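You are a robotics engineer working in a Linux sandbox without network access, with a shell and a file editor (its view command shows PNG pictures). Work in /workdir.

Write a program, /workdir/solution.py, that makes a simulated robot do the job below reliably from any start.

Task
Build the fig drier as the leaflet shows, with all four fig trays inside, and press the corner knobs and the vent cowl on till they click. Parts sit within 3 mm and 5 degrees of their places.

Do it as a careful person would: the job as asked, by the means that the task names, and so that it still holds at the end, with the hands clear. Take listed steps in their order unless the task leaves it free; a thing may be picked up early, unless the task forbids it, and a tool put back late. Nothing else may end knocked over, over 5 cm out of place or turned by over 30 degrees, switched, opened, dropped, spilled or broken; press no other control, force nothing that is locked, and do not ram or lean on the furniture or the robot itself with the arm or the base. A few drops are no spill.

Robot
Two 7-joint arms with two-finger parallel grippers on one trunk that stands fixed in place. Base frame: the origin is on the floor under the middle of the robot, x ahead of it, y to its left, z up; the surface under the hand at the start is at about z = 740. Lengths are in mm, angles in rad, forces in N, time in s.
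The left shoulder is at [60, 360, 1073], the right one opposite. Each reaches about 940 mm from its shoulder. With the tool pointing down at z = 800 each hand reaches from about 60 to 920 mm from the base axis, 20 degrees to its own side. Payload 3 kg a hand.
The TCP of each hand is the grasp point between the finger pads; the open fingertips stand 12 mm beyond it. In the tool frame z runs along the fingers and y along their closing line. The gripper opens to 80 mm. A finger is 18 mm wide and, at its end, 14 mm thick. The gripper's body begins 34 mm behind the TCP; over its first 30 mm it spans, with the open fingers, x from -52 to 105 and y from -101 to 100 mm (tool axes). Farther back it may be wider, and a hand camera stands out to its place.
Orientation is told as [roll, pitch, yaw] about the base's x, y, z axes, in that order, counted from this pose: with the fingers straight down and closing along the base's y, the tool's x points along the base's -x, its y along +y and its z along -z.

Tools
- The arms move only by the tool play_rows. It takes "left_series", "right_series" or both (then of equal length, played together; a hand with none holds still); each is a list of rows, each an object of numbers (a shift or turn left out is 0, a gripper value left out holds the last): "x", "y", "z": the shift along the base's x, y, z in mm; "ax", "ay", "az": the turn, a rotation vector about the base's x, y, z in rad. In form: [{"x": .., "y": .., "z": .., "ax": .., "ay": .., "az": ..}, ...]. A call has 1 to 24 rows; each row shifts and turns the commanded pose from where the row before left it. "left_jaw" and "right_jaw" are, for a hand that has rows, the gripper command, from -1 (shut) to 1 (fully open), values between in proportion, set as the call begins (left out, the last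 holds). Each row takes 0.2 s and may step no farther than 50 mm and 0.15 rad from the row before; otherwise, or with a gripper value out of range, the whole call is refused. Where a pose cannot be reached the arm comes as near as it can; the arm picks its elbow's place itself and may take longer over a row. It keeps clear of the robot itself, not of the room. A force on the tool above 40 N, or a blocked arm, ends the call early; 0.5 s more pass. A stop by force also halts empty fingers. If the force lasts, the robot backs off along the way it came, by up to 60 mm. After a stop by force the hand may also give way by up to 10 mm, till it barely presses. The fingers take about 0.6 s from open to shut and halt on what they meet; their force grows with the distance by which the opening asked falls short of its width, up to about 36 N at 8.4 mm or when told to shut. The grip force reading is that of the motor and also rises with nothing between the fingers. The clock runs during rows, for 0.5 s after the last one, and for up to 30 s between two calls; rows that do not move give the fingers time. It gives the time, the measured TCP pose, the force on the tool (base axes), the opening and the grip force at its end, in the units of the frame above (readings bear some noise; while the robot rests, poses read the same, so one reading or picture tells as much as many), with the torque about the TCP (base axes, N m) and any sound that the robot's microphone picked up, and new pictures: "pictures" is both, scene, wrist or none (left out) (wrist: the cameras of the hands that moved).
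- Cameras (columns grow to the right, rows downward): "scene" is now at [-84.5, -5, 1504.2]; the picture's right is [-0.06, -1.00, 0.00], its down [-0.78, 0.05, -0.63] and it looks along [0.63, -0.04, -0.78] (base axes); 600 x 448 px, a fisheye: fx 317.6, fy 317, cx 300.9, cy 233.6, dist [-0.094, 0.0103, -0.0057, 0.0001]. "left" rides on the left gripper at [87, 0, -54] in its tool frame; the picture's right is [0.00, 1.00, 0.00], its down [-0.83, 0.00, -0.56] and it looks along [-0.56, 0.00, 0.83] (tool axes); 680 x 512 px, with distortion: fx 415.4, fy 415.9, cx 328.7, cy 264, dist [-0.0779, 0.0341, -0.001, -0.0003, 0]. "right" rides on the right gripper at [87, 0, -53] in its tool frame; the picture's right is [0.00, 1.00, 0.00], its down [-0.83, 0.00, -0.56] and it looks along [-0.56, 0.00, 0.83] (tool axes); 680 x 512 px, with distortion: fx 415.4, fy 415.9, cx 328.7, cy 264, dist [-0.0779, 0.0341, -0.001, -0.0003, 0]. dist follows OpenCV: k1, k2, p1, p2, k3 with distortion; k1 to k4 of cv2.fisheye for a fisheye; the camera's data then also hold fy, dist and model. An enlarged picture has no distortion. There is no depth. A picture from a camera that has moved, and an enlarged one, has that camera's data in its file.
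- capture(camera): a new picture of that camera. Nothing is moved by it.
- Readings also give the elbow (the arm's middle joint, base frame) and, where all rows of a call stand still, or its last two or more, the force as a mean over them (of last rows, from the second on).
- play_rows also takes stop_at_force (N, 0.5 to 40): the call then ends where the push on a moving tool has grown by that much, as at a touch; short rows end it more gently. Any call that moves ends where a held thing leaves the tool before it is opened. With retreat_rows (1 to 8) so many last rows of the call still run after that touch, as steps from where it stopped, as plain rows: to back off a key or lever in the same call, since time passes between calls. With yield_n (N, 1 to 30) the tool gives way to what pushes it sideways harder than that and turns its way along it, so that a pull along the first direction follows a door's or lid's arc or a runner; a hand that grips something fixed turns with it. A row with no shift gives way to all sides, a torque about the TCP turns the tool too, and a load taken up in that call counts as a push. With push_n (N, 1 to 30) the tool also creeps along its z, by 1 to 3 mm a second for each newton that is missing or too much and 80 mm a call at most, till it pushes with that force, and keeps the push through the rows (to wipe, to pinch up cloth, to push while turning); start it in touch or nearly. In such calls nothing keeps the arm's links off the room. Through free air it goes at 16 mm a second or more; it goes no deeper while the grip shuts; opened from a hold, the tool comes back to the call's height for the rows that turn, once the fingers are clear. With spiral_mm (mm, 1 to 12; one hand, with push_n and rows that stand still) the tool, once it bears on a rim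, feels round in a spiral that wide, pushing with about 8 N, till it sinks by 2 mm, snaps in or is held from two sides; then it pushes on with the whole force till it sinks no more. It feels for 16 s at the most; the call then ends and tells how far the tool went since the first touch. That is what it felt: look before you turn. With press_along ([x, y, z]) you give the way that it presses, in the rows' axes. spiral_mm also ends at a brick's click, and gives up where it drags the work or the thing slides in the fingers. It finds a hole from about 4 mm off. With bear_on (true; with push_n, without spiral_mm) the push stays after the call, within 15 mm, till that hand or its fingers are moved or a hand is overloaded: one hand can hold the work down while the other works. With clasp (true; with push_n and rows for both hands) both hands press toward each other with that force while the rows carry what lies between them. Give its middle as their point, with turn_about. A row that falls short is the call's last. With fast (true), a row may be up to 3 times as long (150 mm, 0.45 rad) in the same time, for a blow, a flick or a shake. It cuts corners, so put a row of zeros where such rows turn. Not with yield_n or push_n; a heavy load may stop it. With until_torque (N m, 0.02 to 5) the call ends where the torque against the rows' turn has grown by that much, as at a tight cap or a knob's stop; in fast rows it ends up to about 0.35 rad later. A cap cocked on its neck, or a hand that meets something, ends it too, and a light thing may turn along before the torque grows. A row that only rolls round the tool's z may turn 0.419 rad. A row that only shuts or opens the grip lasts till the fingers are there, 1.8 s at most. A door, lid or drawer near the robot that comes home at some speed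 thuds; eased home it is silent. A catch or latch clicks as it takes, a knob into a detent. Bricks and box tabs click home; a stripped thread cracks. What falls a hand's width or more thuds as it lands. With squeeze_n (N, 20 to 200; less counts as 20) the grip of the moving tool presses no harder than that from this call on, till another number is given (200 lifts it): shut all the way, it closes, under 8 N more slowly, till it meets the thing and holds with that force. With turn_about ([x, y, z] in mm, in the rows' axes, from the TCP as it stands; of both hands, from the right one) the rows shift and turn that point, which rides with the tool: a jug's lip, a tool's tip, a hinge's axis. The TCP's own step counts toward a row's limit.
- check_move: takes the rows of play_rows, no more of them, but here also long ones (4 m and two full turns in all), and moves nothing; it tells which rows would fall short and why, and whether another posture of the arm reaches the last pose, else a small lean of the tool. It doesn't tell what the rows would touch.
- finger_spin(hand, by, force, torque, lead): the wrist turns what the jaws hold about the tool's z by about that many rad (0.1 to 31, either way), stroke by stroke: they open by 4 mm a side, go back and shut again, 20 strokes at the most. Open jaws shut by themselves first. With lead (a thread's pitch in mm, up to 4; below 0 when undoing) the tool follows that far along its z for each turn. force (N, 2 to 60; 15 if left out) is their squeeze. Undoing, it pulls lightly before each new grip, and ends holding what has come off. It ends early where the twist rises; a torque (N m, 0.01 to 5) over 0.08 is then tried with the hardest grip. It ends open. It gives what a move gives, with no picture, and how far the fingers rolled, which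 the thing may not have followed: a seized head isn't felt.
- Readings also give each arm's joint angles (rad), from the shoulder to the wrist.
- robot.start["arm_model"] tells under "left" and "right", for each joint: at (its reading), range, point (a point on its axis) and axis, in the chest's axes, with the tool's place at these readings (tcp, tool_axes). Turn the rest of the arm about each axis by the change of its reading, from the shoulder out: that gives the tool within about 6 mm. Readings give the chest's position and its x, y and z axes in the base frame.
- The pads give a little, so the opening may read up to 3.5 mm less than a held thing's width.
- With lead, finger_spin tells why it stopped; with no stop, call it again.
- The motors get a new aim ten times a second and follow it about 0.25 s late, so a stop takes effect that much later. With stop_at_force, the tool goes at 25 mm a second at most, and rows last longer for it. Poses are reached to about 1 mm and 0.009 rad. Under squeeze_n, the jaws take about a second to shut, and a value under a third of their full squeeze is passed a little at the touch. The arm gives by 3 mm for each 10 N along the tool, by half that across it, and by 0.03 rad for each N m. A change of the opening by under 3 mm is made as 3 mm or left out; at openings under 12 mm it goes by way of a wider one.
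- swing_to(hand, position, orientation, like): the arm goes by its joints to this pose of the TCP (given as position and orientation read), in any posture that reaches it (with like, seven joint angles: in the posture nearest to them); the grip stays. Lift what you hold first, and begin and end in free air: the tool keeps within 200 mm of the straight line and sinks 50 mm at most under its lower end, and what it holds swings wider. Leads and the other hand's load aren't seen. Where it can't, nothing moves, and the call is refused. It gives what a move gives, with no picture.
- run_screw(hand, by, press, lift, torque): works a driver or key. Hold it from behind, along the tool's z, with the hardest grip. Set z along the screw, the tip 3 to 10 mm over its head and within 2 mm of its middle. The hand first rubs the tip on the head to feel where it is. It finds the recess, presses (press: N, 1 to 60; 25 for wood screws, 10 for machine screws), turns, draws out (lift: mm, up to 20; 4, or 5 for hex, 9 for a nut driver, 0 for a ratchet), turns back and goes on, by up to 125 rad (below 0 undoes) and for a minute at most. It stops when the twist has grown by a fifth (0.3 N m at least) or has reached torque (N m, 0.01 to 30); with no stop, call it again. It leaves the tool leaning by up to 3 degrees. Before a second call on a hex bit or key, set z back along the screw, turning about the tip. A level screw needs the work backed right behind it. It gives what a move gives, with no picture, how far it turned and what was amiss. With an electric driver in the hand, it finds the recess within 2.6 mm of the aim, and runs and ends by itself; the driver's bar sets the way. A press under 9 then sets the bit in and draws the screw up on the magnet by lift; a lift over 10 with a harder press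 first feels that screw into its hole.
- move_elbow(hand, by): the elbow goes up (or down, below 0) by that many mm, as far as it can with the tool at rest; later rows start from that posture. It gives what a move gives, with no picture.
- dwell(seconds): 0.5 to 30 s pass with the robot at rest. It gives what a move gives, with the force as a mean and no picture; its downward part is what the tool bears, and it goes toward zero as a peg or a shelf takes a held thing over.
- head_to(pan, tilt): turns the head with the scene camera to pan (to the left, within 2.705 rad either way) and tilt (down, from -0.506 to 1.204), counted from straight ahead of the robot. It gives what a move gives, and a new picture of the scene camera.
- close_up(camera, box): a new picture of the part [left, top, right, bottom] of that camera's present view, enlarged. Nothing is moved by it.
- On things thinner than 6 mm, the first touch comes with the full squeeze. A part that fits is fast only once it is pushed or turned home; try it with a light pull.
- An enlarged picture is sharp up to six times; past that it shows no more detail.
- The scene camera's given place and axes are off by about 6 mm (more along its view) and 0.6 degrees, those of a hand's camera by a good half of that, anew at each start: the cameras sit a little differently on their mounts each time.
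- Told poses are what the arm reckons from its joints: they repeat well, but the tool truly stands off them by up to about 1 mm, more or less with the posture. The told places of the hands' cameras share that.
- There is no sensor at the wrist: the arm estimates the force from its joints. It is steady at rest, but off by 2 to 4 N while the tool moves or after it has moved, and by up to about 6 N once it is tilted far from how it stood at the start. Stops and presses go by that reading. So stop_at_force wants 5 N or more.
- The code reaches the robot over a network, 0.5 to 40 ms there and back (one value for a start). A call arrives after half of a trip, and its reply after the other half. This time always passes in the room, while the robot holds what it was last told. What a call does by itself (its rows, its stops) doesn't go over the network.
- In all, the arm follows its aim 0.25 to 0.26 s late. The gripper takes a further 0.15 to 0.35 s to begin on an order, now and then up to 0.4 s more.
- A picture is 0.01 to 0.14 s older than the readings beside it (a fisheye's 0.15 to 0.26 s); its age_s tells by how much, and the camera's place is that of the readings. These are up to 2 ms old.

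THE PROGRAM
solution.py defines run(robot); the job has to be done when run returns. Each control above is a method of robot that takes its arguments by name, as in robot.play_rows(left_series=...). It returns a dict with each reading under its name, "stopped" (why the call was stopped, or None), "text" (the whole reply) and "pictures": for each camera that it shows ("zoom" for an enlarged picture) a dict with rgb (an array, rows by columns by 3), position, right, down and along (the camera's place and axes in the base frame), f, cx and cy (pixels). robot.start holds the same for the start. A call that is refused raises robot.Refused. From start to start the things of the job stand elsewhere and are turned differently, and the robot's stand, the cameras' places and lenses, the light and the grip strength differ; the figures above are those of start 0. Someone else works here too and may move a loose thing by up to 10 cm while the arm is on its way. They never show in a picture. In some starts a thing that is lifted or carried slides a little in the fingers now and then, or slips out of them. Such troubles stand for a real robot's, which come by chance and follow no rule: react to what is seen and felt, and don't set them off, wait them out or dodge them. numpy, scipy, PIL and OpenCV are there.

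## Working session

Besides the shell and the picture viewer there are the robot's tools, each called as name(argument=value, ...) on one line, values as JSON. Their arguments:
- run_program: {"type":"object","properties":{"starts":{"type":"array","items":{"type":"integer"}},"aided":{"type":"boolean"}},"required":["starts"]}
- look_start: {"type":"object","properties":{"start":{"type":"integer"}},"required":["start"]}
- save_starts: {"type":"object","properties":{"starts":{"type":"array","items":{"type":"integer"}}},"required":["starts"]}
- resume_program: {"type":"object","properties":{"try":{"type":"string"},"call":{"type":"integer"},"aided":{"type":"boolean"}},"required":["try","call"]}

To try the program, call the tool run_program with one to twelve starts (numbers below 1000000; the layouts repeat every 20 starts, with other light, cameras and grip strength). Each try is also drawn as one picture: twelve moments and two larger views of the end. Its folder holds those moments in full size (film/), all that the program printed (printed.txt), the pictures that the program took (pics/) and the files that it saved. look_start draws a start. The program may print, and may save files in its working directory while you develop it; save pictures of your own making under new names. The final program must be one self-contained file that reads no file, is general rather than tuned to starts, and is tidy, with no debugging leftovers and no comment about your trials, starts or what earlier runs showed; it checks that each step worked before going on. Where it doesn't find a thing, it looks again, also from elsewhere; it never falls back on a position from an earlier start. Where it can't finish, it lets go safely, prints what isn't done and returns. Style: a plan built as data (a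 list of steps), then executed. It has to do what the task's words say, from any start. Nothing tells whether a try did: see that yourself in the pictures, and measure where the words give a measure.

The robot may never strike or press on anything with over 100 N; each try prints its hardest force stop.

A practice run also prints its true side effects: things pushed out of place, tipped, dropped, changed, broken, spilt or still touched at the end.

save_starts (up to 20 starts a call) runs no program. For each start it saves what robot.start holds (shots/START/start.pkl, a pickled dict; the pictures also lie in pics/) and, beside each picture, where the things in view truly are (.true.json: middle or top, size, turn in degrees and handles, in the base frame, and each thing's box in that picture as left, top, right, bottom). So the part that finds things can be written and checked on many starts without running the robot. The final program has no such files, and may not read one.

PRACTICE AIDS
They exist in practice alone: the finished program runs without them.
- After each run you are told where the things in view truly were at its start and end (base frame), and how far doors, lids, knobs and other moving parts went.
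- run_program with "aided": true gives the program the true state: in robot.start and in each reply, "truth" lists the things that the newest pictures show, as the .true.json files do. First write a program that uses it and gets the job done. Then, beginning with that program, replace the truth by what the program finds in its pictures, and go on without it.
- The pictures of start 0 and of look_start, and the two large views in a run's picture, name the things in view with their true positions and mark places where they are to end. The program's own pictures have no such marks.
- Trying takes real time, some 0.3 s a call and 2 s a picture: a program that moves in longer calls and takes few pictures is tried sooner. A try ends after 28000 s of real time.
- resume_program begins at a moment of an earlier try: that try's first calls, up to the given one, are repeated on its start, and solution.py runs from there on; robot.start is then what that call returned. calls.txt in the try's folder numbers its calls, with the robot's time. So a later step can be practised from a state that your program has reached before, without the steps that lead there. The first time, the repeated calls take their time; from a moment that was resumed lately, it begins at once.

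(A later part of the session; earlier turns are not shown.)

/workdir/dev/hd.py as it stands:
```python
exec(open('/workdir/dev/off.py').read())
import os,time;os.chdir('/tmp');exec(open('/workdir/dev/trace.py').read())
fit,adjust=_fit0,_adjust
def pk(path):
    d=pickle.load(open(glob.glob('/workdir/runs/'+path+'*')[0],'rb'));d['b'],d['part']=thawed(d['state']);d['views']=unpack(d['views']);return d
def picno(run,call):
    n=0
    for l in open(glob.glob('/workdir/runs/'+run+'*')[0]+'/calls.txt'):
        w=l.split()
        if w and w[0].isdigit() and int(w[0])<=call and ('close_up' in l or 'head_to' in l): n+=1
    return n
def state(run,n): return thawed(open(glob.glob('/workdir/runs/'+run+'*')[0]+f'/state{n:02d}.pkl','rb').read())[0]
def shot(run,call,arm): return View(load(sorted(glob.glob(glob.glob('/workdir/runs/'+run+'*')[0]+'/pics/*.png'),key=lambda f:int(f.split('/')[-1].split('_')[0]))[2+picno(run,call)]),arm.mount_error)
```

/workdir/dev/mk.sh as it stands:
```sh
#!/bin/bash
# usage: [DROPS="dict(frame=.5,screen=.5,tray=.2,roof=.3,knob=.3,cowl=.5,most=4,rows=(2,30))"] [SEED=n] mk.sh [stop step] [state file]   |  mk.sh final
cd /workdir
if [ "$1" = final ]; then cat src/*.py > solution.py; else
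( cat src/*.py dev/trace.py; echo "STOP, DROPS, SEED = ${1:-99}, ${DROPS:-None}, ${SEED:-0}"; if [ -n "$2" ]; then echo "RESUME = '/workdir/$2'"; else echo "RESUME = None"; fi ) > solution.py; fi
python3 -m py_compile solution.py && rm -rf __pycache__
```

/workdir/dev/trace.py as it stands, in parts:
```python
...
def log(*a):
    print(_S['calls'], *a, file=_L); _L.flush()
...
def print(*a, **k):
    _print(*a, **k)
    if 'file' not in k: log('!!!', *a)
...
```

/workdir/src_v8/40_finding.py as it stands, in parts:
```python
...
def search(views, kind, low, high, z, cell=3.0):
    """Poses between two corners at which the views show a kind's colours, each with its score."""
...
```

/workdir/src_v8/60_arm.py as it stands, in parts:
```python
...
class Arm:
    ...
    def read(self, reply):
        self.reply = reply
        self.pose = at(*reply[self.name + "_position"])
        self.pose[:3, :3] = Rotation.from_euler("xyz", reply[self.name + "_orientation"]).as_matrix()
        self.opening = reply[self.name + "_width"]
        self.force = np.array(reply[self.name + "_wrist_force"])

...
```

```bash
cd /workdir && cat dev/lg.sh; ls runs | tail -2; dev/lg.sh 045_start61 13 14 | cut -c1-200 | head -60
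```

```text
#!/bin/bash
# lg.sh run from to [grep]
sed -n "/===== $2 /,/===== $3 /p" /workdir/runs/$1*/log.txt | grep -E "${4:-.}" | sed -E 's/\] F \[/ F[/; s/, / /g; s/ +/ /g; s/ t[0-9.]+ / /' | cut -c1-${W:-230}
044_start63
045_start61
292 ===== 13 slide fig tray 4 in 0s
293 cross<travel l 13 [163.8 232.1 54.6] -> [850.6 273.3 971.6] [0.0 0.009 1.534 F[0.1 -0.8 -1.1] w 80.0 
294 fit candidates<visit TRAY q=0.70 [862.7 328.5 740.2 -0.0 0.0 87.3] d [0.2 -0.7 0.2 -0.0 0.0 0.1] true [862.0 328.0] z740.0 yaw-92.0 tilt0
295 set_jaws<pick l 2 [0. 0. 0.] -> [850.6 273.1 972.5] [-0.002 0.007 1.531 F[-0.5 -0.9 -1.5] w 28.2 
296 cross<travel l 7 [-44.9 58.1 -0.5] -> [805.6 331.1 972.1] [0.0 0.0 1.529 F[1.8 -1.4 -0.4] w 28.2 
297 cross<travel l 5 [ 0.1 0.1 -179.9] -> [805.6 331.8 791.8] [0.0 -0.002 1.529 F[1.9 -1.0 0.7] w 28.2 
297 grip left fig tray 0 tilt 0.00
298 fit sight<close_on TRAY q=0.24 [861.9 328.5 740.9 -0.0 0.0 86.4] d [-0.0 0.8 0.7 -0.0 0.0 -1.0] true [912.0 305.0] z740.0 yaw-90.0 tilt0
299 close_on<close_on l 4 [-0. -0.1 45. ] -> [805.6 331.4 837.0] [0.0 -0.002 1.529 F[0.6 0.1 0.2] w 28.2 
299 !!! slide fig tray 4 in: the fig tray is not where it was
300 set_jaws<pick l 2 [0. 0. 0.] -> [805.6 331.5 836.9] [0.0 -0.002 1.527 F[0.7 -1.3 -0.4] w 80.0 
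301 cross<travel l 9 [ 44.9 -61.9 135.1] -> [850.1 269.3 971.6] [0.0 -0.002 1.527 F[1.3 -0.7 -0.3] w 80.0 
302 fit candidates<visit TRAY q=0.71 [912.1 305.5 740.0 -0.0 0.0 90.0] d [-0.3 0.1 0.0 -0.0 0.0 -0.3] true [912.0 305.0] z740.0 yaw-90.0 tilt0
303 cross<travel l 24 [ 5.5 95.8 0.4] -> [856.4 365.9 972.3] [0.007 0.0 -1.581 F[1.2 -1.0 -2.3] w 80.0 
304 fit candidates<visit TRAY q=0.75 [911.8 305.3 739.9 0.0 0.0 90.1] d [0.3 0.4 -0.2 0.0 -0.0 -0.0] true [912.0 305.0] z740.0 yaw-90.0 tilt0
305 set_jaws<pick l 2 [0. 0. 0.] -> [856.4 365.8 972.3] [0.007 0.0 -1.58 F[1.4 -1.2 -2.1] w 22.5 
306 cross<travel l 6 [ -5.1 -60.5 2.1] -> [851.3 305.0 974.2] [0.094 0.004 -1.567 F[1.9 -1.2 -0.4] w 22.5 
307 cross<travel l 5 [ 0. 0.3 -181.1] -> [851.1 305.6 793.5] [0.105 -0.007 -1.567 F[1.5 -1.7 -0.5] w 22.5 
307 grip left fig tray 23 tilt 0.00
308 fit sight<close_on TRAY q=0.70 [912.1 304.9 740.2 -0.0 0.1 89.9] d [-0.4 -0.2 0.4 0.1 0.1 -0.1] true [912.0 305.0] z740.0 yaw-90.0 tilt0
309 settle<close_on l 1 [ 1.4 -0.6 -9. ] -> [853.0 305.2 784.7] [0.094 0.002 -1.576 F[0.4 0.2 -0.1] w 22.5 
310 feel<close_on l 7 [ 2.6 -0. -25.9] -> [855.8 304.9 758.5] [0.096 0.002 -1.576 F[1.8 -1.3 0.0] w 22.5 
311 set_jaws<grasp l 2 [0. 0. 0.] -> [855.7 304.9 758.1] [0.093 0.002 -1.576 F[2.6 -2.0 -0.1] w 6.2 
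312 pick<shift l 3 [ 0. 0. 30.] -> [855.2 305.1 787.3] [0.091 0.002 -1.576 F[0.2 -1.6 -0.4] w 6.2 
313 cross<travel l 3 [-50.2 2.8 16.3] -> [806.2 307.0 804.6] [0.004 -0.003 -1.567 F[1.8 -0.8 -2.0] w 6.2 
314 cross<travel l 1 [ -1.2 0.9 -21.2] -> [804.5 309.5 783.9] [0.002 0.004 -1.576 F[-0.5 -0.8 -0.9] w 6.2 
315 adj sight_load TRAY n1 q 0.75 [0.1 0.6 1.6 -0.9 -0.6 -0.3] at [861.8 308.6 766.4 0.3 0.9 89.4] true [861.0 309.0] z765.0 yaw-90.0 tilt0
316 settle<put_down l 1 [ 0. -1.4 -7.1] -> [804.4 307.2 776.5] [0.014 0.012 -1.562 F[-0.1 -0.2 -0.8] w 6.2 
317 settle<put_down l 1 [0. 1. 0.] -> [804.4 308.3 776.8] [0.014 0.012 -1.56 F[0.1 -0.3 -1.7] w 6.2 
318 feel<put_down l 11 [ 0. 0. -22.] -> [804.7 308.1 758.2] [0.012 0.007 -1.562 F[2.0 0.6 -1.3] w 6.2 STOP touch row 11 
319 set_jaws<let_go l 2 [0. 0. 0.] -> [804.7 308.1 758.2] [0.012 0.007 -1.562 F[2.0 -0.2 -0.6] w 22.2 
320 put_down<shift l 4 [-0.4 -0.2 35. ] -> [803.9 308.0 792.9] [0.012 0.007 -1.562 F[2.3 0.3 -1.8] w 22.2 
321 set_jaws<pick l 2 [0. 0. 0.] -> [803.9 307.8 793.1] [0.012 0.007 -1.562 F[2.1 0.1 -1.0] w 80.0 
322 cross<travel l 24 [ 45.7 -49. 179. ] -> [848.4 259.1 971.4] [-0.002 0.0 1.032 F[-0.1 -1.5 -0.4] w 80.0 
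323 cross<travel l 4 [-1.6 -8.7 -0.1] -> [847.3 250.6 971.6] [0.005 0.002 1.578 F[2.2 -1.2 1.3] w 80.0 
324 fit candidates<visit TRAY q=0.75 [862.5 309.2 740.3 -0.0 -0.0 90.1] d [-1.8 -1.4 0.3 -0.0 -0.0 0.2] true [862.0 308.0] z740.0 yaw-90.0 tilt0
325 set_jaws<pick l 2 [0. 0. 0.] -> [847.4 250.7 971.3] [0.003 0.002 1.574 F[1.9 -1.1 1.5] w 28.0 
326 cross<travel l 7 [-41.9 58.4 0.7] -> [805.8 307.5 970.7] [0.005 0.002 1.574 F[0.9 -1.3 1.5] w 28.0 
327 cross<travel l 5 [ -0.3 1.6 -178.4] -> [805.7 309.2 795.1] [-0.007 0.002 1.574 F[1.7 -1.4 2.0] w 28.0 
327 grip left fig tray 0 tilt 0.00
328 fit sight<close_on TRAY q=0.68 [861.9 309.3 741.6 0.0 -0.0 90.2] d [0.1 0.6 1.3 -0.0 -0.0 0.1] true [862.0 308.0] z740.0 yaw-90.0 tilt0
329 settle<close_on l 1 [ -0.8 -0.1 -10.6] -> [804.7 308.8 783.4] [0.004 -0.007 1.574 F[1.2 0.0 -0.9] w 28.0 
330 settle<close_on l 1 [0. 0. 1.] -> [804.5 309.2 783.7] [0.004 0.002 1.574 F[1.9 0.3 -1.3] w 28.0 
331 settle<close_on l 1 [0. 0. 1.] -> [804.2 309.2 784.8] [0.004 0.002 1.574 F[1.5 0.9 -1.1] w 28.0 
332 settle<close_on l 1 [1. 0. 0.] -> [805.3 309.1 784.6] [0.004 0.002 1.574 F[2.2 0.1 -0.8] w 28.0 
333 feel<close_on l 7 [ 0. 0. -26.] -> [805.3 309.2 758.4] [0.004 0.002 1.574 F[1.4 -1.4 1.1] w 28.0 
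334 set_jaws<grasp l 2 [0. 0. 0.] -> [805.4 309.2 758.4] [0.004 0.002 1.574 F[1.3 -1.5 1.5] w 6.2 
335 pick<fetch l 3 [ 0. 0. 30.] -> [805.3 309.1 788.6] [0.007 0.002 1.574 F[1.6 -1.3 -1.2] w 6.2 
336 cross<travel l 15 [-118.5 -154. 115. ] -> [686.2 155.4 903.0] [-0.007 0.007 0.007 F[0.8 0.1 -2.3] w 6.2 
338 adj line_up TRAY n1 q 0.71 0.75 0.64 0.82 [0.1 -0.5 1.3 -0.0 0.0 -0.1] [-0.5 1.4 -1.3 -0.5 -0.2 -0.3] at [685.7 99.6 885.6 -0.9 0.2 0.1] rel [-1.6 176.3 144.4 -0.9 0.2 -0.0] true [685.0 99.0] z884
339 settle<engage l 2 [ 1.6 -24.6 -9.5] -> [687.7 131.0 895.0] [0.006 -0.002 0.002 F[1.7 -0.3 -0.7] w 6.2 
340 settle<engage l 1 [ 0. 0. -1.] -> [687.7 131.1 893.7] [0.006 -0.002 0.002 F[1.4 -0.1 -0.1] w 6.2 
341 engage<slide_in l 14 [ 0.1 -40. 0. ] -> [688.1 90.3 894.1] [0.006 -0.002 0.002 F[1.2 -0.3 -2.6] w 6.2 
343 adj engage TRAY n1 q 0.95 0.74 0.64 0.73 [-0.9 0.2 1.4 0.1 0.1 0.0] [-0.3 0.1 0.2 0.3 0.0 -0.1] at [687.2 34.9 875.9 0.1 -0.2 -0.3] rel [0.3 111.8 134.3 0.0 -0.4 -0.4] true [687.0 34.0] z875.0 yaw
344 feel<slide_in l 14 [ -0.1 -69.8 -0.4] -> [687.3 21.1 893.8] [0.006 -0.002 0.002 F[0.8 1.2 -0.5] w 6.2 
345 feel<slide_in l 3 [ 0. 0. -4.1] -> [687.4 21.2 890.1] [0.006 -0.002 0.002 F[1.4 -1.1 0.1] w 6.2 
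346 set_jaws<let_go l 2 [0. 0. 0.] -> [687.5 21.3 889.2] [0.006 -0.002 0.002 F[0.9 -1.3 0.8] w 28.2 
347 slide_in<build_in l 2 [ 0. 0. 18.] -> [687.3 21.3 907.6] [0.006 -0.002 0.002 F[2.8 -2.2 -1.2] w 28.2 
348 slide_in<build_in l 4 [-0.6 68.5 0.1] -> [687.1 89.2 907.5] [0.004 -0.002 0.002 F[0.2 0.4 0.5] w 28.2 
349 travel<push_tray l 1 [-0.4 0.6 0.2] -> [687.2 89.7 907.4] [0.003 0.007 0.002 F[1.1 -1.3 0.1] w 28.2 
```

```bash
cd /workdir && cat > dev/gs.py <<'E'
import re,glob,collections,sys
S=collections.defaultdict(lambda:[0,0,''])
for f in sorted(glob.glob('runs/*/log.txt')):
    if int(f[5:8])<int(sys.argv[1]): continue
    L=open(f).read().split('\n')
    for i,l in enumerate(L):
        m=re.search(r'  grip (\w+) \w+ (\w+) (\w+) (pinch)? ?tilt (\S+)',l)
        if m:
            bad=''
            for x in L[i+1:i+14]:
                if 'grip ' in x or 'pick<' in x or 'draw_base' in x.split('<')[0] or 'let_go' in x: break
                if '!!!' in x and 'not where' not in x: bad=x; break
            k=(m.group(2),m.group(3) if m.group(2) in('frame','screen','tray','roof') or m.group(3)=='rough' else '%.1f'%float(m.group(5)),m.group(4) or '')
            S[k][0]+=1; S[k][1]+=bool(bad); S[k][2]+=(f[5:-8]+' ' if bad else '')
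for k in sorted(S): print(*k,S[k][0],'bad %d %s'%(S[k][1],S[k][2][:60]) if S[k][1] else '',end=' | ')
E
python3 dev/gs.py 20
```

```text
cowl 0.0  51  | cowl 0.1  2  | cowl 0.3  3  | cowl 1.0  1 bad 1 036_start24  | frame 0  92 bad 1 036_start25  | frame 1  75 bad 1 036_start25  | frame 15  11  | frame 16  4  | frame 2  12  | frame 23  3  | frame 29  7  | frame 3  18  | frame 38  1 bad 1 034_start19  | frame 39  1  | frame 62 pinch 1 bad 1 034_start0  | frame 63 pinch 1  | frame 7  5  | frame 9  15  | knob 0.0  230 bad 7 028_start12 028_start12 028_start12 028_start12 028_start12  | knob 0.1  33  | knob 0.3  18 bad 1 041_start44  | knob 0.4  1 bad 1 041_start43  | knob 0.5  2  | knob 0.6  1  | knob 0.7  1  | knob rough  13 bad 4 036_start32 036_start32 036_start32 038_start32  | roof 0  1  | roof 1  63  | screen 0  115 bad 3 039_start112 040_start112 041_start40  | screen 1  12  | screen 2  23 bad 1 034_start0  | screen 3  2  | screen 64  9 bad 9 039_start112 039_start112 039_start112 039_start112 039_star | screen 66  3 bad 2 035_start9 035_start9  | screen 68  2  | screen 69  1  | screen 70  1 bad 1 041_start40  | screen 71  4 bad 4 041_start40 041_start40 041_start40 041_start40  | screen 74 pinch 1  | screen 78 pinch 3 bad 1 034_start9  | screen 80 pinch 4 bad 2 034_start9 035_start9  | screen 86 pinch 5 bad 2 034_start9 038_start112  | screen 87 pinch 4  | screen 88 pinch 2 bad 2 034_start9 034_start9  | screen 92 pinch 2  | tray 0  137 bad 1 028_start10  | tray 1  175 bad 1 038_start117  | tray 23  1  | tray 27  5 bad 5 044_start61 044_start61 044_start61 044_start61 044_start61  | tray 38  4 bad 4 044_start61 044_start61 044_start61 044_start61  | tray 9  3  | 
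```

```bash
cd /workdir && for f in runs/0[2-4]*/printed.txt; do r=$(dirname $f); if ! grep -q harness $f; then grep -h -o "the [a-z ]* slipped" $f | sed "s|^|$(basename $r) |"; fi; done | awk '{k=$3" "$4; n[k]++; s[k]=s[k]" "$1} END{for(k in n) print k, n[k], substr(s[k],1,330)}'; ls -d runs/0[2-4]* | wc -l
```

```text
vent cowl 1  043_start44
fly screen 11  028_start2 035_start9 035_start9 035_start9 035_start9 037_start31 038_start112 038_start112 041_start40 041_start44 041_start49
drier roof 1  036_start23
corner knob 3  022_start2 028_start10 038_start32
side frame 4  022_start10 028_start9 036_start24 037_start33
fig tray 15  028_start10 028_start10 028_start10 033_start10 033_start15 033_start9 033_start9 036_start22 036_start26 036_start26 037_start39 041_start44 041_start45 041_start49 044_start54
92
```

```bash
cd /workdir && DROPS="dict(frame=.35,screen=.4,tray=.1,roof=.4,knob=.2,cowl=.5,most=3,rows=(2,30))" dev/mk.sh 99
```

```text
(no output)
```

run_program(starts=[64,65,66,67,68,69,70,71], aided=true)

```text
start 64: the program ran to its end; ended at 1298 s after 596 calls; force stops 0; side effects: drier side r on the floor; picture: runs/046_start64/film.png
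truly, at the start (base frame, mm): drier base middle [813.0, -26.0, 749.0], turned -87.0 degrees; side frame middle [835.0, -236.0, 835.0], turned 90.0 degrees; side frame middle [835.0, -384.0, 835.0], turned -90.0 degrees; fly screen middle [835.0, -280.0, 815.0], turned 0.0 degrees; fly screen middle [835.0, -330.0, 815.0], turned 0.0 degrees; fig tray middle [656.0, 210.0, 749.0], turned 3.0 degrees; fig tray middle [614.0, 392.0, 749.0], turned 163.0 degrees; fig tray middle [836.0, 195.0, 749.0], turned 25.0 degrees; fig tray middle [829.0, 401.0, 749.0], turned 58.0 degrees; drier roof middle [616.0, -285.0, 752.0], turned -89.0 degrees; corner knob middle [887.0, -523.0, 750.0], turned -66.0 degrees; corner knob middle [673.0, -149.0, 750.0], turned 38.0 degrees; corner knob middle [746.0, -478.0, 750.0], turned -140.0 degrees; corner knob middle [731.0, -583.0, 750.0], turned 13.0 degrees; vent cowl middle [601.0, -443.0, 758.0], turned 9.0 degrees
truly, at the end (base frame, mm): drier base middle [813.0, -26.0, 749.0], turned -87.0 degrees; side frame middle [835.0, -236.0, 835.0], turned 90.0 degrees; side frame middle [712.0, -517.0, 14.0], turned -89.0 degrees; fly screen middle [836.0, -280.0, 815.0], turned 0.0 degrees; fly screen middle [835.0, -330.0, 815.0], turned 0.0 degrees; fig tray middle [656.0, 210.0, 749.0], turned 3.0 degrees; fig tray middle [614.0, 392.0, 749.0], turned 163.0 degrees; fig tray middle [836.0, 195.0, 749.0], turned 25.0 degrees; fig tray middle [829.0, 401.0, 749.0], turned 58.0 degrees; drier roof middle [616.0, -285.0, 752.0], turned -89.0 degrees; corner knob middle [669.0, -444.0, 750.0], turned -56.0 degrees; vent cowl middle [601.0, -443.0, 758.0], turned 9.0 degrees
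peg the nearer side frame into the base: the side frame was dropped by the harness
peg the nearer side frame into the base: a side frame is nowhere to be seen
peg the nearer side frame into the base: a side frame is nowhere to be seen
peg the nearer side frame into the base: a side frame is nowhere to be seen
peg the nearer side frame into the base: a side frame is nowhere to be seen
peg the nearer side frame into the base: a side frame is nowhere to be seen
peg the nearer side frame into the base: a side frame is nowhere to be seen
peg the nearer side frame into the base: a side frame is nowhere to be seen
peg the nearer side frame into the base: a side frame is nowhere to be seen
peg the nearer side frame into the base: a side frame is nowhere to be seen
FAILED at 5 peg the nearer side frame into the base

start 65: the program ran to its end; ended at 2703 s after 1319 calls; force stops 0; side effects: none; picture: runs/046_start65/film.png
truly, at the start (base frame, mm): drier base middle [709.0, 5.0, 749.0], turned -95.0 degrees; side frame middle [835.0, -186.0, 835.0], turned 90.0 degrees; side frame middle [835.0, -334.0, 835.0], turned -90.0 degrees; fly screen middle [835.0, -230.0, 815.0], turned 0.0 degrees; fly screen middle [835.0, -280.0, 815.0], turned 0.0 degrees; fig tray middle [643.0, 236.0, 749.0], turned -83.0 degrees; fig tray middle [632.0, 434.0, 749.0], turned 146.0 degrees; fig tray middle [818.0, 231.0, 749.0], turned -103.0 degrees; fig tray middle [834.0, 445.0, 749.0], turned 106.0 degrees; drier roof middle [618.0, -231.0, 752.0], turned -91.0 degrees; corner knob middle [567.0, 34.0, 750.0], turned 42.0 degrees; corner knob middle [605.0, -439.0, 750.0], turned -177.0 degrees; corner knob middle [747.0, -421.0, 750.0], turned 39.0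 degrees; corner knob middle [804.0, -476.0, 750.0], turned 35.0 degrees; vent cowl middle [659.0, -384.0, 758.0], turned 81.0 degrees
truly, at the end (base frame, mm): drier base middle [641.0, 6.0, 749.0], turned -96.0 degrees; side frame middle [649.0, 83.0, 831.0], turned 84.0 degrees; side frame middle [632.0, -71.0, 831.0], turned -96.0 degrees; fly screen middle [574.0, 13.0, 828.0], turned 84.0 degrees; fig tray middle [641.0, 7.0, 783.0], turned -96.0 degrees; fig tray middle [641.0, 7.0, 815.0], turned 84.0 degrees; fig tray middle [641.0, 7.0, 847.0], turned -96.0 degrees; fig tray middle [641.0, 7.0, 879.0], turned 84.0 degrees; drier roof middle [642.0, 6.0, 912.0], turned -96.0 degrees; corner knob middle [583.0, 96.0, 918.0], turned 49.0 degrees; corner knob middle [564.0, -71.0, 918.0], turned -174.0 degrees; corner knob middle [718.0, 81.0, 918.0], turned 90.0 degrees; corner knob middle [699.0, -85.0, 918.0], turned 72.0 degrees; vent cowl middle [642.0, 6.0, 932.0], turned 124.0 degrees
peg the nearer side frame into the base: the side frame was dropped by the harness
peg the nearer side frame into the base: a side frame is nowhere to be seen
press the vent cowl on till it clicks: the vent cowl was dropped by the harness
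press the vent cowl on till it clicks: a vent cowl is nowhere to be seen
press the vent cowl on till it clicks: a vent cowl is nowhere to be seen
built

start 66: the program ran to its end; ended at 3675 s after 1922 calls; force stops 0; side effects: drier back on the floor; picture: runs/046_start66/film.png
truly, at the start (base frame, mm): drier base middle [651.0, 92.0, 749.0], turned -89.0 degrees; side frame middle [835.0, -86.0, 835.0], turned 90.0 degrees; side frame middle [835.0, -234.0, 835.0], turned -90.0 degrees; fly screen middle [835.0, -130.0, 815.0], turned 0.0 degrees; fly screen middle [835.0, -180.0, 815.0], turned 0.0 degrees; fig tray middle [649.0, 317.0, 749.0], turned 6.0 degrees; fig tray middle [609.0, 487.0, 749.0], turned 23.0 degrees; fig tray middle [842.0, 302.0, 749.0], turned -176.0 degrees; fig tray middle [835.0, 526.0, 749.0], turned 67.0 degrees; drier roof middle [634.0, -135.0, 752.0], turned -90.0 degrees; corner knob middle [698.0, -496.0, 750.0], turned 59.0 degrees; corner knob middle [614.0, -334.0, 750.0], turned 144.0 degrees; corner knob middle [540.0, -302.0, 750.0], turned 66.0 degrees; corner knob middle [619.0, -287.0, 750.0], turned 139.0 degrees; vent cowl middle [859.0, -329.0, 758.0], turned 156.0 degrees
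truly, at the end (base frame, mm): drier base middle [614.0, 92.0, 749.0], turned -90.0 degrees; side frame middle [615.0, 170.0, 831.0], turned 90.0 degrees; side frame middle [614.0, 15.0, 831.0], turned -90.0 degrees; fly screen middle [298.0, -109.0, 4.0], turned 48.0 degrees; fly screen middle [682.0, 92.0, 828.0], turned 90.0 degrees; fig tray middle [614.0, 92.0, 815.0], turned 90.0 degrees; fig tray middle [614.0, 93.0, 783.0], turned 90.0 degrees; fig tray middle [616.0, 93.0, 879.0], turned -90.0 degrees; fig tray middle [615.0, 93.0, 847.0], turned 90.0 degrees; drier roof middle [634.0, -135.0, 752.0], turned -90.0 degrees; corner knob middle [698.0, -496.0, 750.0], turned 59.0 degrees; corner knob middle [614.0, -334.0, 750.0], turned 144.0 degrees; corner knob middle [540.0, -302.0, 750.0], turned 66.0 degrees; corner knob middle [619.0, -287.0, 750.0], turned 139.0 degrees; vent cowl middle [859.0, -329.0, 758.0], turned 156.0 degrees
peg the nearer side frame into the base: the side frame was dropped by the harness
slide fig tray 1 in: the fig tray slipped out of the fingers
slide fig tray 1 in: a fig tray is nowhere to be seen
slide the front screen down: the fly screen was dropped by the harness
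slide the front screen down: a fly screen is nowhere to be seen
slide the front screen down: a fly screen is nowhere to be seen
slide the front screen down: no fly screen can be reached
slide the front screen down: a fly screen is nowhere to be seen
slide the front screen down: a fly screen is nowhere to be seen
slide the front screen down: a fly screen is nowhere to be seen
slide the front screen down: a fly screen is nowhere to be seen
slide the front screen down: a fly screen is nowhere to be seen
slide the front screen down: a fly screen is nowhere to be seen
FAILED at 14 slide the front screen down

start 67: the program ran to its end; ended at 1169 s after 743 calls; force stops 0; side effects: none; picture: runs/046_start67/film.png
truly, at the start (base frame, mm): drier base middle [786.0, 49.0, 749.0], turned 172.0 degrees; side frame middle [835.0, -136.0, 835.0], turned 90.0 degrees; side frame middle [835.0, -284.0, 835.0], turned -90.0 degrees; fly screen middle [835.0, -180.0, 815.0], turned 0.0 degrees; fly screen middle [835.0, -230.0, 815.0], turned 0.0 degrees; fig tray middle [615.0, 251.0, 749.0], turned -99.0 degrees; fig tray middle [638.0, 439.0, 749.0], turned -3.0 degrees; fig tray middle [814.0, 263.0, 749.0], turned -118.0 degrees; fig tray middle [810.0, 507.0, 749.0], turned -88.0 degrees; drier roof middle [632.0, -196.0, 752.0], turned -82.0 degrees; corner knob middle [723.0, -344.0, 750.0], turned 140.0 degrees; corner knob middle [581.0, -344.0, 750.0], turned 85.0 degrees; corner knob middle [827.0, -350.0, 750.0], turned 79.0 degrees; corner knob middle [628.0, -368.0, 750.0], turned -177.0 degrees; vent cowl middle [674.0, -454.0, 758.0], turned 56.0 degrees; leaflet middle [1043.0, 244.0, 873.0], turned -88.0 degrees
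truly, at the end (base frame, mm): drier base middle [654.0, 40.0, 749.0], turned 173.0 degrees; side frame middle [577.0, 50.0, 831.0], turned 172.0 degrees; side frame middle [730.0, 30.0, 831.0], turned -7.0 degrees; fly screen middle [662.0, 106.0, 828.0], turned -7.0 degrees; fig tray middle [654.0, 40.0, 815.0], turned -7.0 degrees; fig tray middle [654.0, 40.0, 783.0], turned -8.0 degrees; fig tray middle [654.0, 40.0, 847.0], turned 173.0 degrees; fig tray middle [654.0, 39.0, 879.0], turned 173.0 degrees; drier roof middle [654.0, 39.0, 912.0], turned -7.0 degrees; corner knob middle [728.0, -39.0, 918.0], turned 155.0 degrees; corner knob middle [745.0, 96.0, 918.0], turned 116.0 degrees; corner knob middle [562.0, -17.0, 918.0], turned 67.0 degrees; corner knob middle [580.0, 118.0, 918.0], turned -142.0 degrees; vent cowl middle [654.0, 39.0, 932.0], turned 110.0 degrees
draw the base within reach: the side frame was dropped by the harness
peg the other side frame into the base: the side frame slipped out of the fingers
slide the back screen down: the fly screen is not where it was
slide the back screen down: the fly screen was dropped by the harness
slide fig tray 2 in: the fig tray slipped out of the fingers
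built

start 68: the program ran to its end; ended at 636 s after 310 calls; force stops 0; side effects: none; picture: runs/046_start68/film.png
truly, at the start (base frame, mm): drier base middle [802.0, -10.0, 749.0], turned -91.0 degrees; side frame middle [835.0, -186.0, 835.0], turned 90.0 degrees; side frame middle [835.0, -334.0, 835.0], turned -90.0 degrees; fly screen middle [835.0, -230.0, 815.0], turned 0.0 degrees; fly screen middle [835.0, -280.0, 815.0], turned 0.0 degrees; fig tray middle [660.0, 209.0, 749.0], turned 170.0 degrees; fig tray middle [614.0, 375.0, 749.0], turned -177.0 degrees; fig tray middle [877.0, 202.0, 749.0], turned 91.0 degrees; fig tray middle [808.0, 387.0, 749.0], turned -99.0 degrees; drier roof middle [649.0, -253.0, 752.0], turned -88.0 degrees; corner knob middle [715.0, -576.0, 750.0], turned -77.0 degrees; corner knob middle [524.0, -379.0, 750.0], turned -53.0 degrees; corner knob middle [564.0, -429.0, 750.0], turned 75.0 degrees; corner knob middle [831.0, -438.0, 750.0], turned 118.0 degrees; vent cowl middle [669.0, -413.0, 758.0], turned 162.0 degrees
truly, at the end (base frame, mm): drier base middle [650.0, -18.0, 749.0], turned -93.0 degrees; side frame middle [823.0, -196.0, 827.0], turned 90.0 degrees; side frame middle [646.0, -95.0, 831.0], turned -92.0 degrees; fly screen middle [835.0, -235.0, 815.0], turned 0.0 degrees; fly screen middle [835.0, -280.0, 815.0], turned 0.0 degrees; fig tray middle [660.0, 209.0, 749.0], turned 170.0 degrees; fig tray middle [614.0, 375.0, 749.0], turned -177.0 degrees; fig tray middle [877.0, 202.0, 749.0], turned 91.0 degrees; fig tray middle [808.0, 387.0, 749.0], turned -99.0 degrees; drier roof middle [649.0, -253.0, 752.0], turned -88.0 degrees; corner knob middle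 [715.0, -576.0, 750.0], turned -77.0 degrees; corner knob middle [524.0, -379.0, 750.0], turned -53.0 degrees; corner knob middle [564.0, -429.0, 750.0], turned 75.0 degrees; corner knob middle [831.0, -438.0, 750.0], turned 118.0 degrees; vent cowl middle [669.0, -413.0, 758.0], turned 162.0 degrees
draw the base within reach: the side frame was dropped by the harness
peg the other side frame into the base: the side frame was dropped by the harness
peg the other side frame into the base: no side frame can be reached
peg the other side frame into the base: no side frame can be reached
peg the other side frame into the base: no side frame can be reached
peg the other side frame into the base: no side frame can be reached
peg the other side frame into the base: no side frame can be reached
peg the other side frame into the base: no side frame can be reached
peg the other side frame into the base: no side frame can be reached
peg the other side frame into the base: no side frame can be reached
peg the other side frame into the base: no side frame can be reached
FAILED at 7 peg the other side frame into the base

start 69: the program ran to its end; ended at 1241 s after 810 calls; force stops 0; side effects: none; picture: runs/046_start69/film.png
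truly, at the start (base frame, mm): drier base middle [865.0, -41.0, 749.0], turned -1.0 degrees; side frame middle [835.0, -186.0, 835.0], turned 90.0 degrees; side frame middle [835.0, -334.0, 835.0], turned -90.0 degrees; fly screen middle [835.0, -230.0, 815.0], turned 0.0 degrees; fly screen middle [835.0, -280.0, 815.0], turned 0.0 degrees; fig tray middle [586.0, 148.0, 749.0], turned 83.0 degrees; fig tray middle [623.0, 350.0, 749.0], turned -122.0 degrees; fig tray middle [827.0, 189.0, 749.0], turned -112.0 degrees; fig tray middle [836.0, 372.0, 749.0], turned -83.0 degrees; drier roof middle [648.0, -199.0, 752.0], turned -91.0 degrees; corner knob middle [708.0, -422.0, 750.0], turned 74.0 degrees; corner knob middle [629.0, -331.0, 750.0], turned -73.0 degrees; corner knob middle [688.0, -534.0, 750.0], turned -91.0 degrees; corner knob middle [667.0, -376.0, 750.0], turned -45.0 degrees; vent cowl middle [891.0, -473.0, 758.0], turned 64.0 degrees
truly, at the end (base frame, mm): drier base middle [621.0, 18.0, 749.0], turned 0.0 degrees; side frame middle [544.0, 18.0, 831.0], turned -180.0 degrees; side frame middle [699.0, 18.0, 831.0], turned 0.0 degrees; fly screen middle [621.0, 85.0, 828.0], turned 0.0 degrees; fly screen middle [621.0, -49.0, 828.0], turned 0.0 degrees; fig tray middle [622.0, 18.0, 847.0], turned -180.0 degrees; fig tray middle [621.0, 18.0, 815.0], turned -180.0 degrees; fig tray middle [621.0, 18.0, 783.0], turned 180.0 degrees; fig tray middle [621.0, 17.0, 879.0], turned 180.0 degrees; drier roof middle [621.0, 17.0, 912.0], turned 0.0 degrees; corner knob middle [537.0, 86.0, 918.0], turned 118.0 degrees; corner knob middle [705.0, 86.0, 918.0], turned -48.0 degrees; corner knob middle [537.0, -50.0, 918.0], turned -41.0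 degrees; corner knob middle [705.0, -50.0, 918.0], turned -18.0 degrees; vent cowl middle [621.0, 17.0, 932.0], turned 107.0 degrees
draw the base within reach: the side frame was dropped by the harness
slide the back screen down: the fly screen was dropped by the harness
slide fig tray 2 in: the fig tray was dropped by the harness
built

start 70: the program ran to its end; ended at 1039 s after 690 calls; force stops 0; side effects: none; picture: runs/046_start70/film.png
truly, at the start (base frame, mm): drier base middle [791.0, 110.0, 749.0], turned -4.0 degrees; side frame middle [835.0, -86.0, 835.0], turned 90.0 degrees; side frame middle [835.0, -234.0, 835.0], turned -90.0 degrees; fly screen middle [835.0, -130.0, 815.0], turned 0.0 degrees; fly screen middle [835.0, -180.0, 815.0], turned 0.0 degrees; fig tray middle [628.0, 323.0, 749.0], turned -26.0 degrees; fig tray middle [611.0, 510.0, 749.0], turned 104.0 degrees; fig tray middle [844.0, 341.0, 749.0], turned -87.0 degrees; fig tray middle [824.0, 537.0, 749.0], turned -57.0 degrees; drier roof middle [634.0, -170.0, 752.0], turned -87.0 degrees; corner knob middle [637.0, -347.0, 750.0], turned -68.0 degrees; corner knob middle [828.0, -332.0, 750.0], turned 22.0 degrees; corner knob middle [781.0, -335.0, 750.0], turned -162.0 degrees; corner knob middle [671.0, -401.0, 750.0], turned -142.0 degrees; vent cowl middle [828.0, -399.0, 758.0], turned -22.0 degrees
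truly, at the end (base frame, mm): drier base middle [638.0, 65.0, 749.0], turned -3.0 degrees; side frame middle [561.0, 68.0, 831.0], turned 177.0 degrees; side frame middle [716.0, 61.0, 831.0], turned -3.0 degrees; fly screen middle [642.0, 131.0, 828.0], turned -3.0 degrees; fig tray middle [640.0, 65.0, 783.0], turned -3.0 degrees; fig tray middle [640.0, 65.0, 847.0], turned -3.0 degrees; fig tray middle [639.0, 64.0, 815.0], turned 177.0 degrees; fig tray middle [639.0, 65.0, 879.0], turned 177.0 degrees; drier roof middle [639.0, 64.0, 912.0], turned -3.0 degrees; corner knob middle [726.0, 128.0, 918.0], turned -30.0 degrees; corner knob middle [552.0, 1.0, 918.0], turned 98.0 degrees; corner knob middle [718.0, -8.0, 918.0], turned -144.0 degrees; corner knob middle [559.0, 137.0, 918.0], turned -106.0 degrees; vent cowl middle [639.0, 64.0, 932.0], turned 30.0 degrees
draw the base within reach: the side frame was dropped by the harness
slide the back screen down: the fly screen was dropped by the harness
press corner knob 3 on till it clicks: the corner knob was dropped by the harness
built

start 71: the program ran to its end; ended at 1086 s after 736 calls; force stops 0; side effects: none; picture: runs/046_start71/film.png
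truly, at the start (base frame, mm): drier base middle [779.0, 99.0, 749.0], turned -87.0 degrees; side frame middle [835.0, -86.0, 835.0], turned 90.0 degrees; side frame middle [835.0, -234.0, 835.0], turned -90.0 degrees; fly screen middle [835.0, -130.0, 815.0], turned 0.0 degrees; fly screen middle [835.0, -180.0, 815.0], turned 0.0 degrees; fig tray middle [625.0, 357.0, 749.0], turned -124.0 degrees; fig tray middle [626.0, 550.0, 749.0], turned -26.0 degrees; fig tray middle [853.0, 328.0, 749.0], turned 137.0 degrees; fig tray middle [854.0, 595.0, 749.0], turned 119.0 degrees; drier roof middle [650.0, -148.0, 752.0], turned -88.0 degrees; corner knob middle [927.0, -348.0, 750.0], turned 116.0 degrees; corner knob middle [762.0, -334.0, 750.0], turned -147.0 degrees; corner knob middle [626.0, -442.0, 750.0], turned -136.0 degrees; corner knob middle [625.0, -369.0, 750.0], turned -58.0 degrees; vent cowl middle [564.0, -327.0, 758.0], turned -55.0 degrees
truly, at the end (base frame, mm): drier base middle [613.0, 78.0, 749.0], turned -89.0 degrees; side frame middle [611.0, 156.0, 831.0], turned 91.0 degrees; side frame middle [614.0, 1.0, 831.0], turned -89.0 degrees; fly screen middle [545.0, 77.0, 828.0], turned -89.0 degrees; fly screen middle [679.0, 80.0, 828.0], turned 91.0 degrees; fig tray middle [613.0, 78.0, 783.0], turned 91.0 degrees; fig tray middle [613.0, 77.0, 847.0], turned -89.0 degrees; fig tray middle [612.0, 78.0, 815.0], turned 91.0 degrees; fig tray middle [613.0, 78.0, 879.0], turned 91.0 degrees; drier roof middle [613.0, 78.0, 912.0], turned -89.0 degrees; corner knob middle [543.0, 161.0, 918.0], turned -109.0 degrees; corner knob middle [546.0, -8.0, 918.0], turned -101.0 degrees; corner knob middle [679.0, 163.0, 918.0], turned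 -14.0 degrees; vent cowl middle [613.0, 78.0, 932.0], turned -26.0 degrees
draw the base within reach: the side frame was dropped by the harness
slide the back screen down: the fly screen was dropped by the harness
slide fig tray 4 in: the fig tray is not where it was
slide the front screen down: the fly screen was dropped by the harness
built
```

```bash
cd /workdir && W=170 dev/lg.sh 046_start64 5 6 | head -16; echo; W=170 dev/lg.sh 046_start66 14 15 | head -14; echo; W=190 dev/lg.sh 046_start68 7 8 | grep -v "cross<" | head -22
```

```text
78 ===== 5 peg the nearer side frame into the base 157s
79 set_jaws<pick r 2 [0. 0. 0.] -> [752.8 -27.3 972.1] [-0.002 0.004 0.0 F[0.4 -0.2 -0.2] w 80.0 
80 cross<withdraw l 16 [ 321.6 -396. 161.5] -> [651.5 223.1 1211.3] [-0.003 -0.447 -1.003 F[0.9 1.7 0.4] w 80.0 
81 cross<travel r 10 [ 4.2 -277.5 166.5] -> [757.3 -302.8 1139.3] [-0.002 -0.002 0.004 F[1.7 1.2 0.8] w 80.0 
82 locate rack [61.9 61.7 61.7 61.3 39.5 32.7 61.6 62.1 61.7 61.5] [835.6 -305.5 737.3 0.1 -0.2 90.2] d [-0.3 -0.2 -0.4 -0.1 -0.1 0.1]
83 set_jaws<pick r 2 [0. 0. 0.] -> [757.4 -303.8 1139.3] [-0.002 -0.002 0.004 F[0.6 0.2 0.2] w 38.2 
84 cross<travel r 8 [ 58.3 -87.7 -167.2] -> [815.3 -391.1 972.5] [0.0 0.0 0.004 F[-0.3 1.0 -0.1] w 38.2 
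85 cross<travel r 2 [ 0.4 -0.4 -42.5] -> [816.0 -391.9 929.7] [0.009 0.0 0.003 F[1.5 -0.1 0.6] w 38.2 
85 grip right side frame 0 tilt 0.00
86 fit sight<close_on FRAME q=0.86 [834.8 -391.4 762.1 -0.2 0.0 90.2] d [-0.3 1.1 3.1 -0.0 0.2 -0.0] true [835.0 -384.0] z748.0 yaw-90.0 tilt0
87 settle<close_on r 1 [-1.5 0.7 -5.6] -> [814.5 -391.6 924.6] [-0.002 -0.01 0.003 F[0.0 1.4 1.7] w 38.2 
88 settle<close_on r 1 [0. 0. 0.] -> [814.5 -390.6 924.2] [-0.001 0.0 0.003 F[-0.4 0.0 0.0] w 38.2 
89 feel<close_on r 7 [ 0. -0. -26.] -> [814.1 -391.5 898.5] [-0.001 -0.002 0.003 F[0.7 0.2 0.9] w 38.2 
90 set_jaws<grasp r 2 [0. 0. 0.] -> [814.1 -391.4 898.5] [0.0 0.0 0.003 F[0.7 0.4 0.6] w 15.6 
91 pick<fetch r 3 [ 0. 0. 30.] -> [813.7 -391.1 927.7] [-0.001 0.0 0.003 F[0.6 0.5 -0.8] w 15.6 
92 cross<travel r 7 [ -5.2 87.3 143.7] -> [808.7 -304.0 1071.7] [-0.002 0.005 0.025 F[0.4 -0.5 -1.4] w 15.6 

530 ===== 14 slide the front screen down 761s
531 cross<withdraw l 11 [-42.2 249. 264.4] -> [453.7 340.9 1214.3] [0.004 -0.452 -1.003 F[-0.8 -0.9 0.1] w 79.9 
532 cross<travel r 12 [304.2 5.2 -74. ] -> [757.0 -154.9 1140.9] [0.0 -0.002 0.004 F[-1.6 0.2 -0.2] w 79.9 
533 locate rack [64.8 62.6 69.1 63.1 32.3 33.7 69.4 64.3 67.8 62.5] [833.2 -156.5 740.1 -0.0 0.0 90.1] d [-0.4 1.2 0.9 -0.1 -0.0 0.1]
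534 set_jaws<pick r 2 [0. 0. 0.] -> [756.9 -154.9 1140.9] [0.0 -0.002 0.004 F[-1.6 0.4 -0.4] w 30.2 
535 cross<travel r 8 [ 61.2 23.5 -168.5] -> [817.7 -130.7 972.2] [0.0 -0.002 0.004 F[-0.8 0.0 -0.4] w 30.2 
536 cross<travel r 2 [ 0.4 -0.7 -52.1] -> [818.0 -132.0 920.6] [0.0 0.003 0.004 F[0.6 -0.2 0.5] w 30.2 
536 grip right fly screen 2 tilt 0.00
537 fit sight<close_on SCREEN q=0.82 [834.4 -131.2 744.1 -0.3 0.0 90.2] d [0.3 -1.3 -1.0 -0.1 0.1 0.1] true [835.0 -130.0] z745.0 yaw0.0 tilt0
538 settle<close_on r 1 [ 1. 1.2 -10.5] -> [818.9 -130.4 910.0] [0.0 0.002 0.004 F[0.7 0.8 -1.3] w 30.2 
539 feel<close_on r 7 [ 0.1 -0.1 -26. ] -> [819.0 -130.8 883.9] [0.0 0.003 0.004 F[-0.1 0.6 0.0] w 30.2 
540 set_jaws<grasp r 2 [0. 0. 0.] -> [818.8 -131.0 884.3] [0.0 -0.002 -0.004 F[0.4 0.0 -0.7] w 7.0 
541 pick<fetch r 3 [ 0. 0. 30.] -> [819.2 -130.8 913.6] [0.0 -0.002 -0.004 F[-1.2 1.1 -1.7] w 7.0 
542 cross<travel r 14 [-224.9 174.6 167.1] -> [594.2 44.8 1081.4] [0.0 -0.002 1.306 F[-0.5 1.7 -0.1] w 7.0 

152 ===== 7 peg the other side frame into the base 283s
153 set_jaws<pick r 2 [0. 0. 0.] -> [569.9 -16.8 1139.3] [0.002 0.0 0.0 F[-1.0 0.7 -1.3] w 80.1 
155 locate rack [65.3 67.1 65.3 66.5 36.8 36.8 65.1 66.1 65.5 66.3] [836.1 -251.7 736.8 -0.2 -0.2 90.3] d [0.3 -1.5 0.1 -0.5 0.1 -0.0]
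156 set_jaws<pick r 2 [0. 0. 0.] -> [756.3 -254.5 1138.0] [0.002 0.002 0.011 F[-0.6 0.9 0.2] w 37.9 
158 grip right side frame 1 tilt 0.01
159 fit sight<close_on FRAME q=0.83 [834.6 -177.6 760.4 0.1 -0.0 -89.8] d [1.3 -1.0 1.7 -0.2 0.1 -0.0] true [835.0 -186.0] z748.0 yaw90.0 tilt0
160 settle<close_on r 1 [-0.4 -1.9 -8.3] -> [814.5 -178.0 922.1] [-0.007 0.0 0.007 F[-1.3 0.3 0.5] w 37.9 
161 settle<close_on r 1 [0. 0. 0.] -> [815.2 -177.8 921.9] [0.002 0.002 0.007 F[-2.4 -0.1 0.7] w 37.9 
162 settle<close_on r 1 [-1. 0. 0.] -> [814.3 -177.9 922.2] [0.002 0.0 0.007 F[-1.6 -0.3 0.1] w 37.9 
163 feel<close_on r 7 [ 0. 0. -26.] -> [813.9 -178.0 896.0] [0.002 0.002 0.007 F[-1.3 0.2 1.3] w 37.9 
164 set_jaws<grasp r 2 [0. 0. 0.] -> [813.9 -178.0 896.0] [0.002 0.002 0.007 F[-1.4 0.0 1.3] w 15.8 
165 pick<fetch r 3 [ 0. 0. 30.] -> [813.8 -178.4 926.3] [0.002 0.002 0.007 F[0.5 0.4 -1.9] w 15.8 
166 !!! harness opens the jaws side frame [833.1 -177.8 897.2]
169 set_jaws<let_go r 2 [0. 0. 0.] -> [793.0 -150.5 1084.0] [0.004 0.0 0.0 F[-0.9 0.2 -0.6] w 37.7 
169 !!! peg the other side frame into the base: the side frame was dropped by the harness
170 set_jaws<views_around r 2 [0. 0. 0.] -> [793.0 -150.5 1084.0] [0.004 0.0 0.0 F[-0.6 0.1 -0.6] w 80.1 
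178 views recover 3 from call 169 [813.0 -156.7 789.1]
185 views inspect 3 from call 178 [825.8 -191.7 826.3]
185 !!! inspect side frame True q [79.0 79.0 78.8 62.1] mid [822.4 -193.3 825.7] tilt 31 true [823.0 -196.0] z745.0 yaw90.0 tilt31 18s
187 !!! peg the other side frame into the base: no side frame can be reached
194 views recover 3 from call 187 [822.4 -193.3 789.1]
200 views inspect 3 from call 194 [822.2 -189.4 825.8]
```

```bash
cd /workdir && W=190 dev/lg.sh 046_start64 5 6 | sed -n 17,26p; echo; W=190 dev/lg.sh 046_start66 14 15 | sed -n 15,22p; ls runs/046_start68 | grep -E "o0185|found"; ls runs/046_start64 | grep -E "^o" | head -30 | tr '\n' ' '
```

```text
92 !!! harness opens the jaws side frame [828.0 -303.8 935.6]
93 cross<travel r 2 [-3.1 52.4 17. ] -> [805.7 -251.0 1089.0] [-0.004 0.005 0.031 F[0.2 -0.8 1.1] w 27.6 [('HEARD' 'thud')]
94 dwell HEARD thud thud
95 set_jaws<let_go r 2 [0. 0. 0.] -> [805.7 -251.0 1089.0] [-0.004 0.003 0.033 F[0.9 -0.9 1.2] w 37.6 
95 !!! peg the nearer side frame into the base: the side frame was dropped by the harness
96 set_jaws<views_around r 2 [0. 0. 0.] -> [805.7 -251.0 1089.0] [-0.004 0.003 0.033 F[0.9 -0.8 1.1] w 80.0 
97 cross<travel r 12 [-53.8 110.4 -26.1] -> [751.3 -141.0 1063.3] [0.0 -0.199 -0.957 F[0.8 0.8 0.4] w 80.0 
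99 cross<travel r 10 [ -53. -102.6 27.7] -> [698.9 -243.5 1091.5] [0.003 -0.201 0.005 F[-0.3 0.0 1.6] w 80.0 
100 cross<travel r 1 [-0.6 -0.1 -3.8] -> [698.1 -243.8 1086.8] [0.002 -0.197 0.003 F[-1.1 -0.3 -0.3] w 80.0 
102 cross<travel r 10 [ 52.8 -103.3 -1.4] -> [751.1 -346.5 1086.0] [-0.004 -0.204 0.951 F[0.7 0.9 0.0] w 80.0 

542 !!! harness opens the jaws fly screen [598.2 59.5 941.4]
543 cross<travel r 2 [-45. 34.9 0.1] -> [549.3 78.8 1081.1] [-0.001 0.0 1.576 F[1.5 -2.2 0.0] w 20.0 
544 dwell HEARD thud thud
545 set_jaws<let_go r 2 [0. 0. 0.] -> [549.5 79.1 1081.1] [-0.002 -0.002 1.573 F[-0.6 0.2 -0.2] w 30.1 
545 !!! slide the front screen down: the fly screen was dropped by the harness
546 cross<withdraw r 9 [ -96.3 -237. 132.7] -> [453.5 -157.6 1213.9] [0.005 -0.452 1.0 F[0.1 -1.0 0.0] w 30.1 
547 cross<travel l 24 [ 213.9 -288.5 -151.2] -> [668.0 54.1 1062.5] [-0.002 -0.195 2.797 F[-1.8 -2.6 2.4] w 79.9 
549 set_jaws<views_around r 2 [0. 0. 0.] -> [453.5 -157.4 1214.1] [0.004 -0.449 1.002 F[1.0 1.2 -0.2] w 79.9 
found0115.pkl
found0187.pkl
found0202.pkl
found0217.pkl
found0233.pkl
found0249.pkl
found0264.pkl
found0279.pkl
found0295.pkl
found0310.pkl
o0185_insp0.jpg
o0185_insp1.jpg
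o0185_insp2.jpg
o0008_ROOF0.jpg o0023_TRAY0.jpg o0044_KNOB0.jpg o0046_KNOB0.jpg o0048_KNOB0.jpg o0050_KNOB0.jpg o0052_COWL0.jpg o0054_BASE0.jpg o0058_KNOB0.jpg o0062_KNOB0.jpg o0070_m_KNOB0.jpg o0077_BASE0.jpg o0086_FRAME0.jpg o0112_insp0.jpg o0112_insp1.jpg o0112_insp2.jpg o0119_insp0.jpg o0119_insp1.jpg o0119_insp2.jpg o0139_insp0.jpg o0139_insp1.jpg o0139_insp2.jpg o0147_insp0.jpg o0147_insp1.jpg o0147_insp2.jpg o0161_insp0.jpg o0161_insp1.jpg o0169_insp0.jpg o0169_insp1.jpg o0169_insp2.jpg 
```

```bash
cd /workdir && python3 - <<'E'
import cv2,numpy as np
ims=[cv2.imread(f'runs/046_start68/o0185_insp{i}.jpg') for i in range(3)]
cv2.imwrite('pics/m.png',cv2.resize(np.hstack(ims),None,fx=.7,fy=.7,interpolation=cv2.INTER_AREA))
E
cat dev/i7.py
```

```text
exec(open('/workdir/dev/hd.py').read())
def why(b,h,margin=1.0):
    out=[]
    for other in b.standing(h.part):
        for op in (h.grip.opening,round(h.grip.width)):
            hand=hand_shape(op); P=other.points(); pose=h.hand
            r=[h.arm.forearm_gap(pose,P)<margin+2, hand.escape(backed(pose,35),UP,P,margin)>0, hand.escape(backed(pose,margin-.5),pose[:3,2],P,margin)>0]
            if any(r): out.append(other.kind.name.split()[-1]+''.join(c for c,x in zip('FUZ',r) if x)); break
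    return out+(['table'] if hand_shape(h.grip.opening).lowest(h.hand)<b.table_z else [])
if __name__=='__main__':
  d=pk('041_start40/insp0185'); b,part=d['b'],d['part']; b.views_around=lambda *a:d['views']; b.can_go=lambda *a:True
  _inspect(b,part,d['guess'])
  H=[h for h in b.all_holds(part) if not h.grip.pinch]
  print(len(H),sum(b.is_open(h,1.) for h in H))
  for h in [h for h in H if not h.grip.seats and h.grip.pose[2,3]<120][:14]: print(h.arm.name,np.round(six(h.grip.pose)[:3]),round(tilt_of(h.hand),2),round(h.arm.roll(h.hand),2),why(b,h))
```

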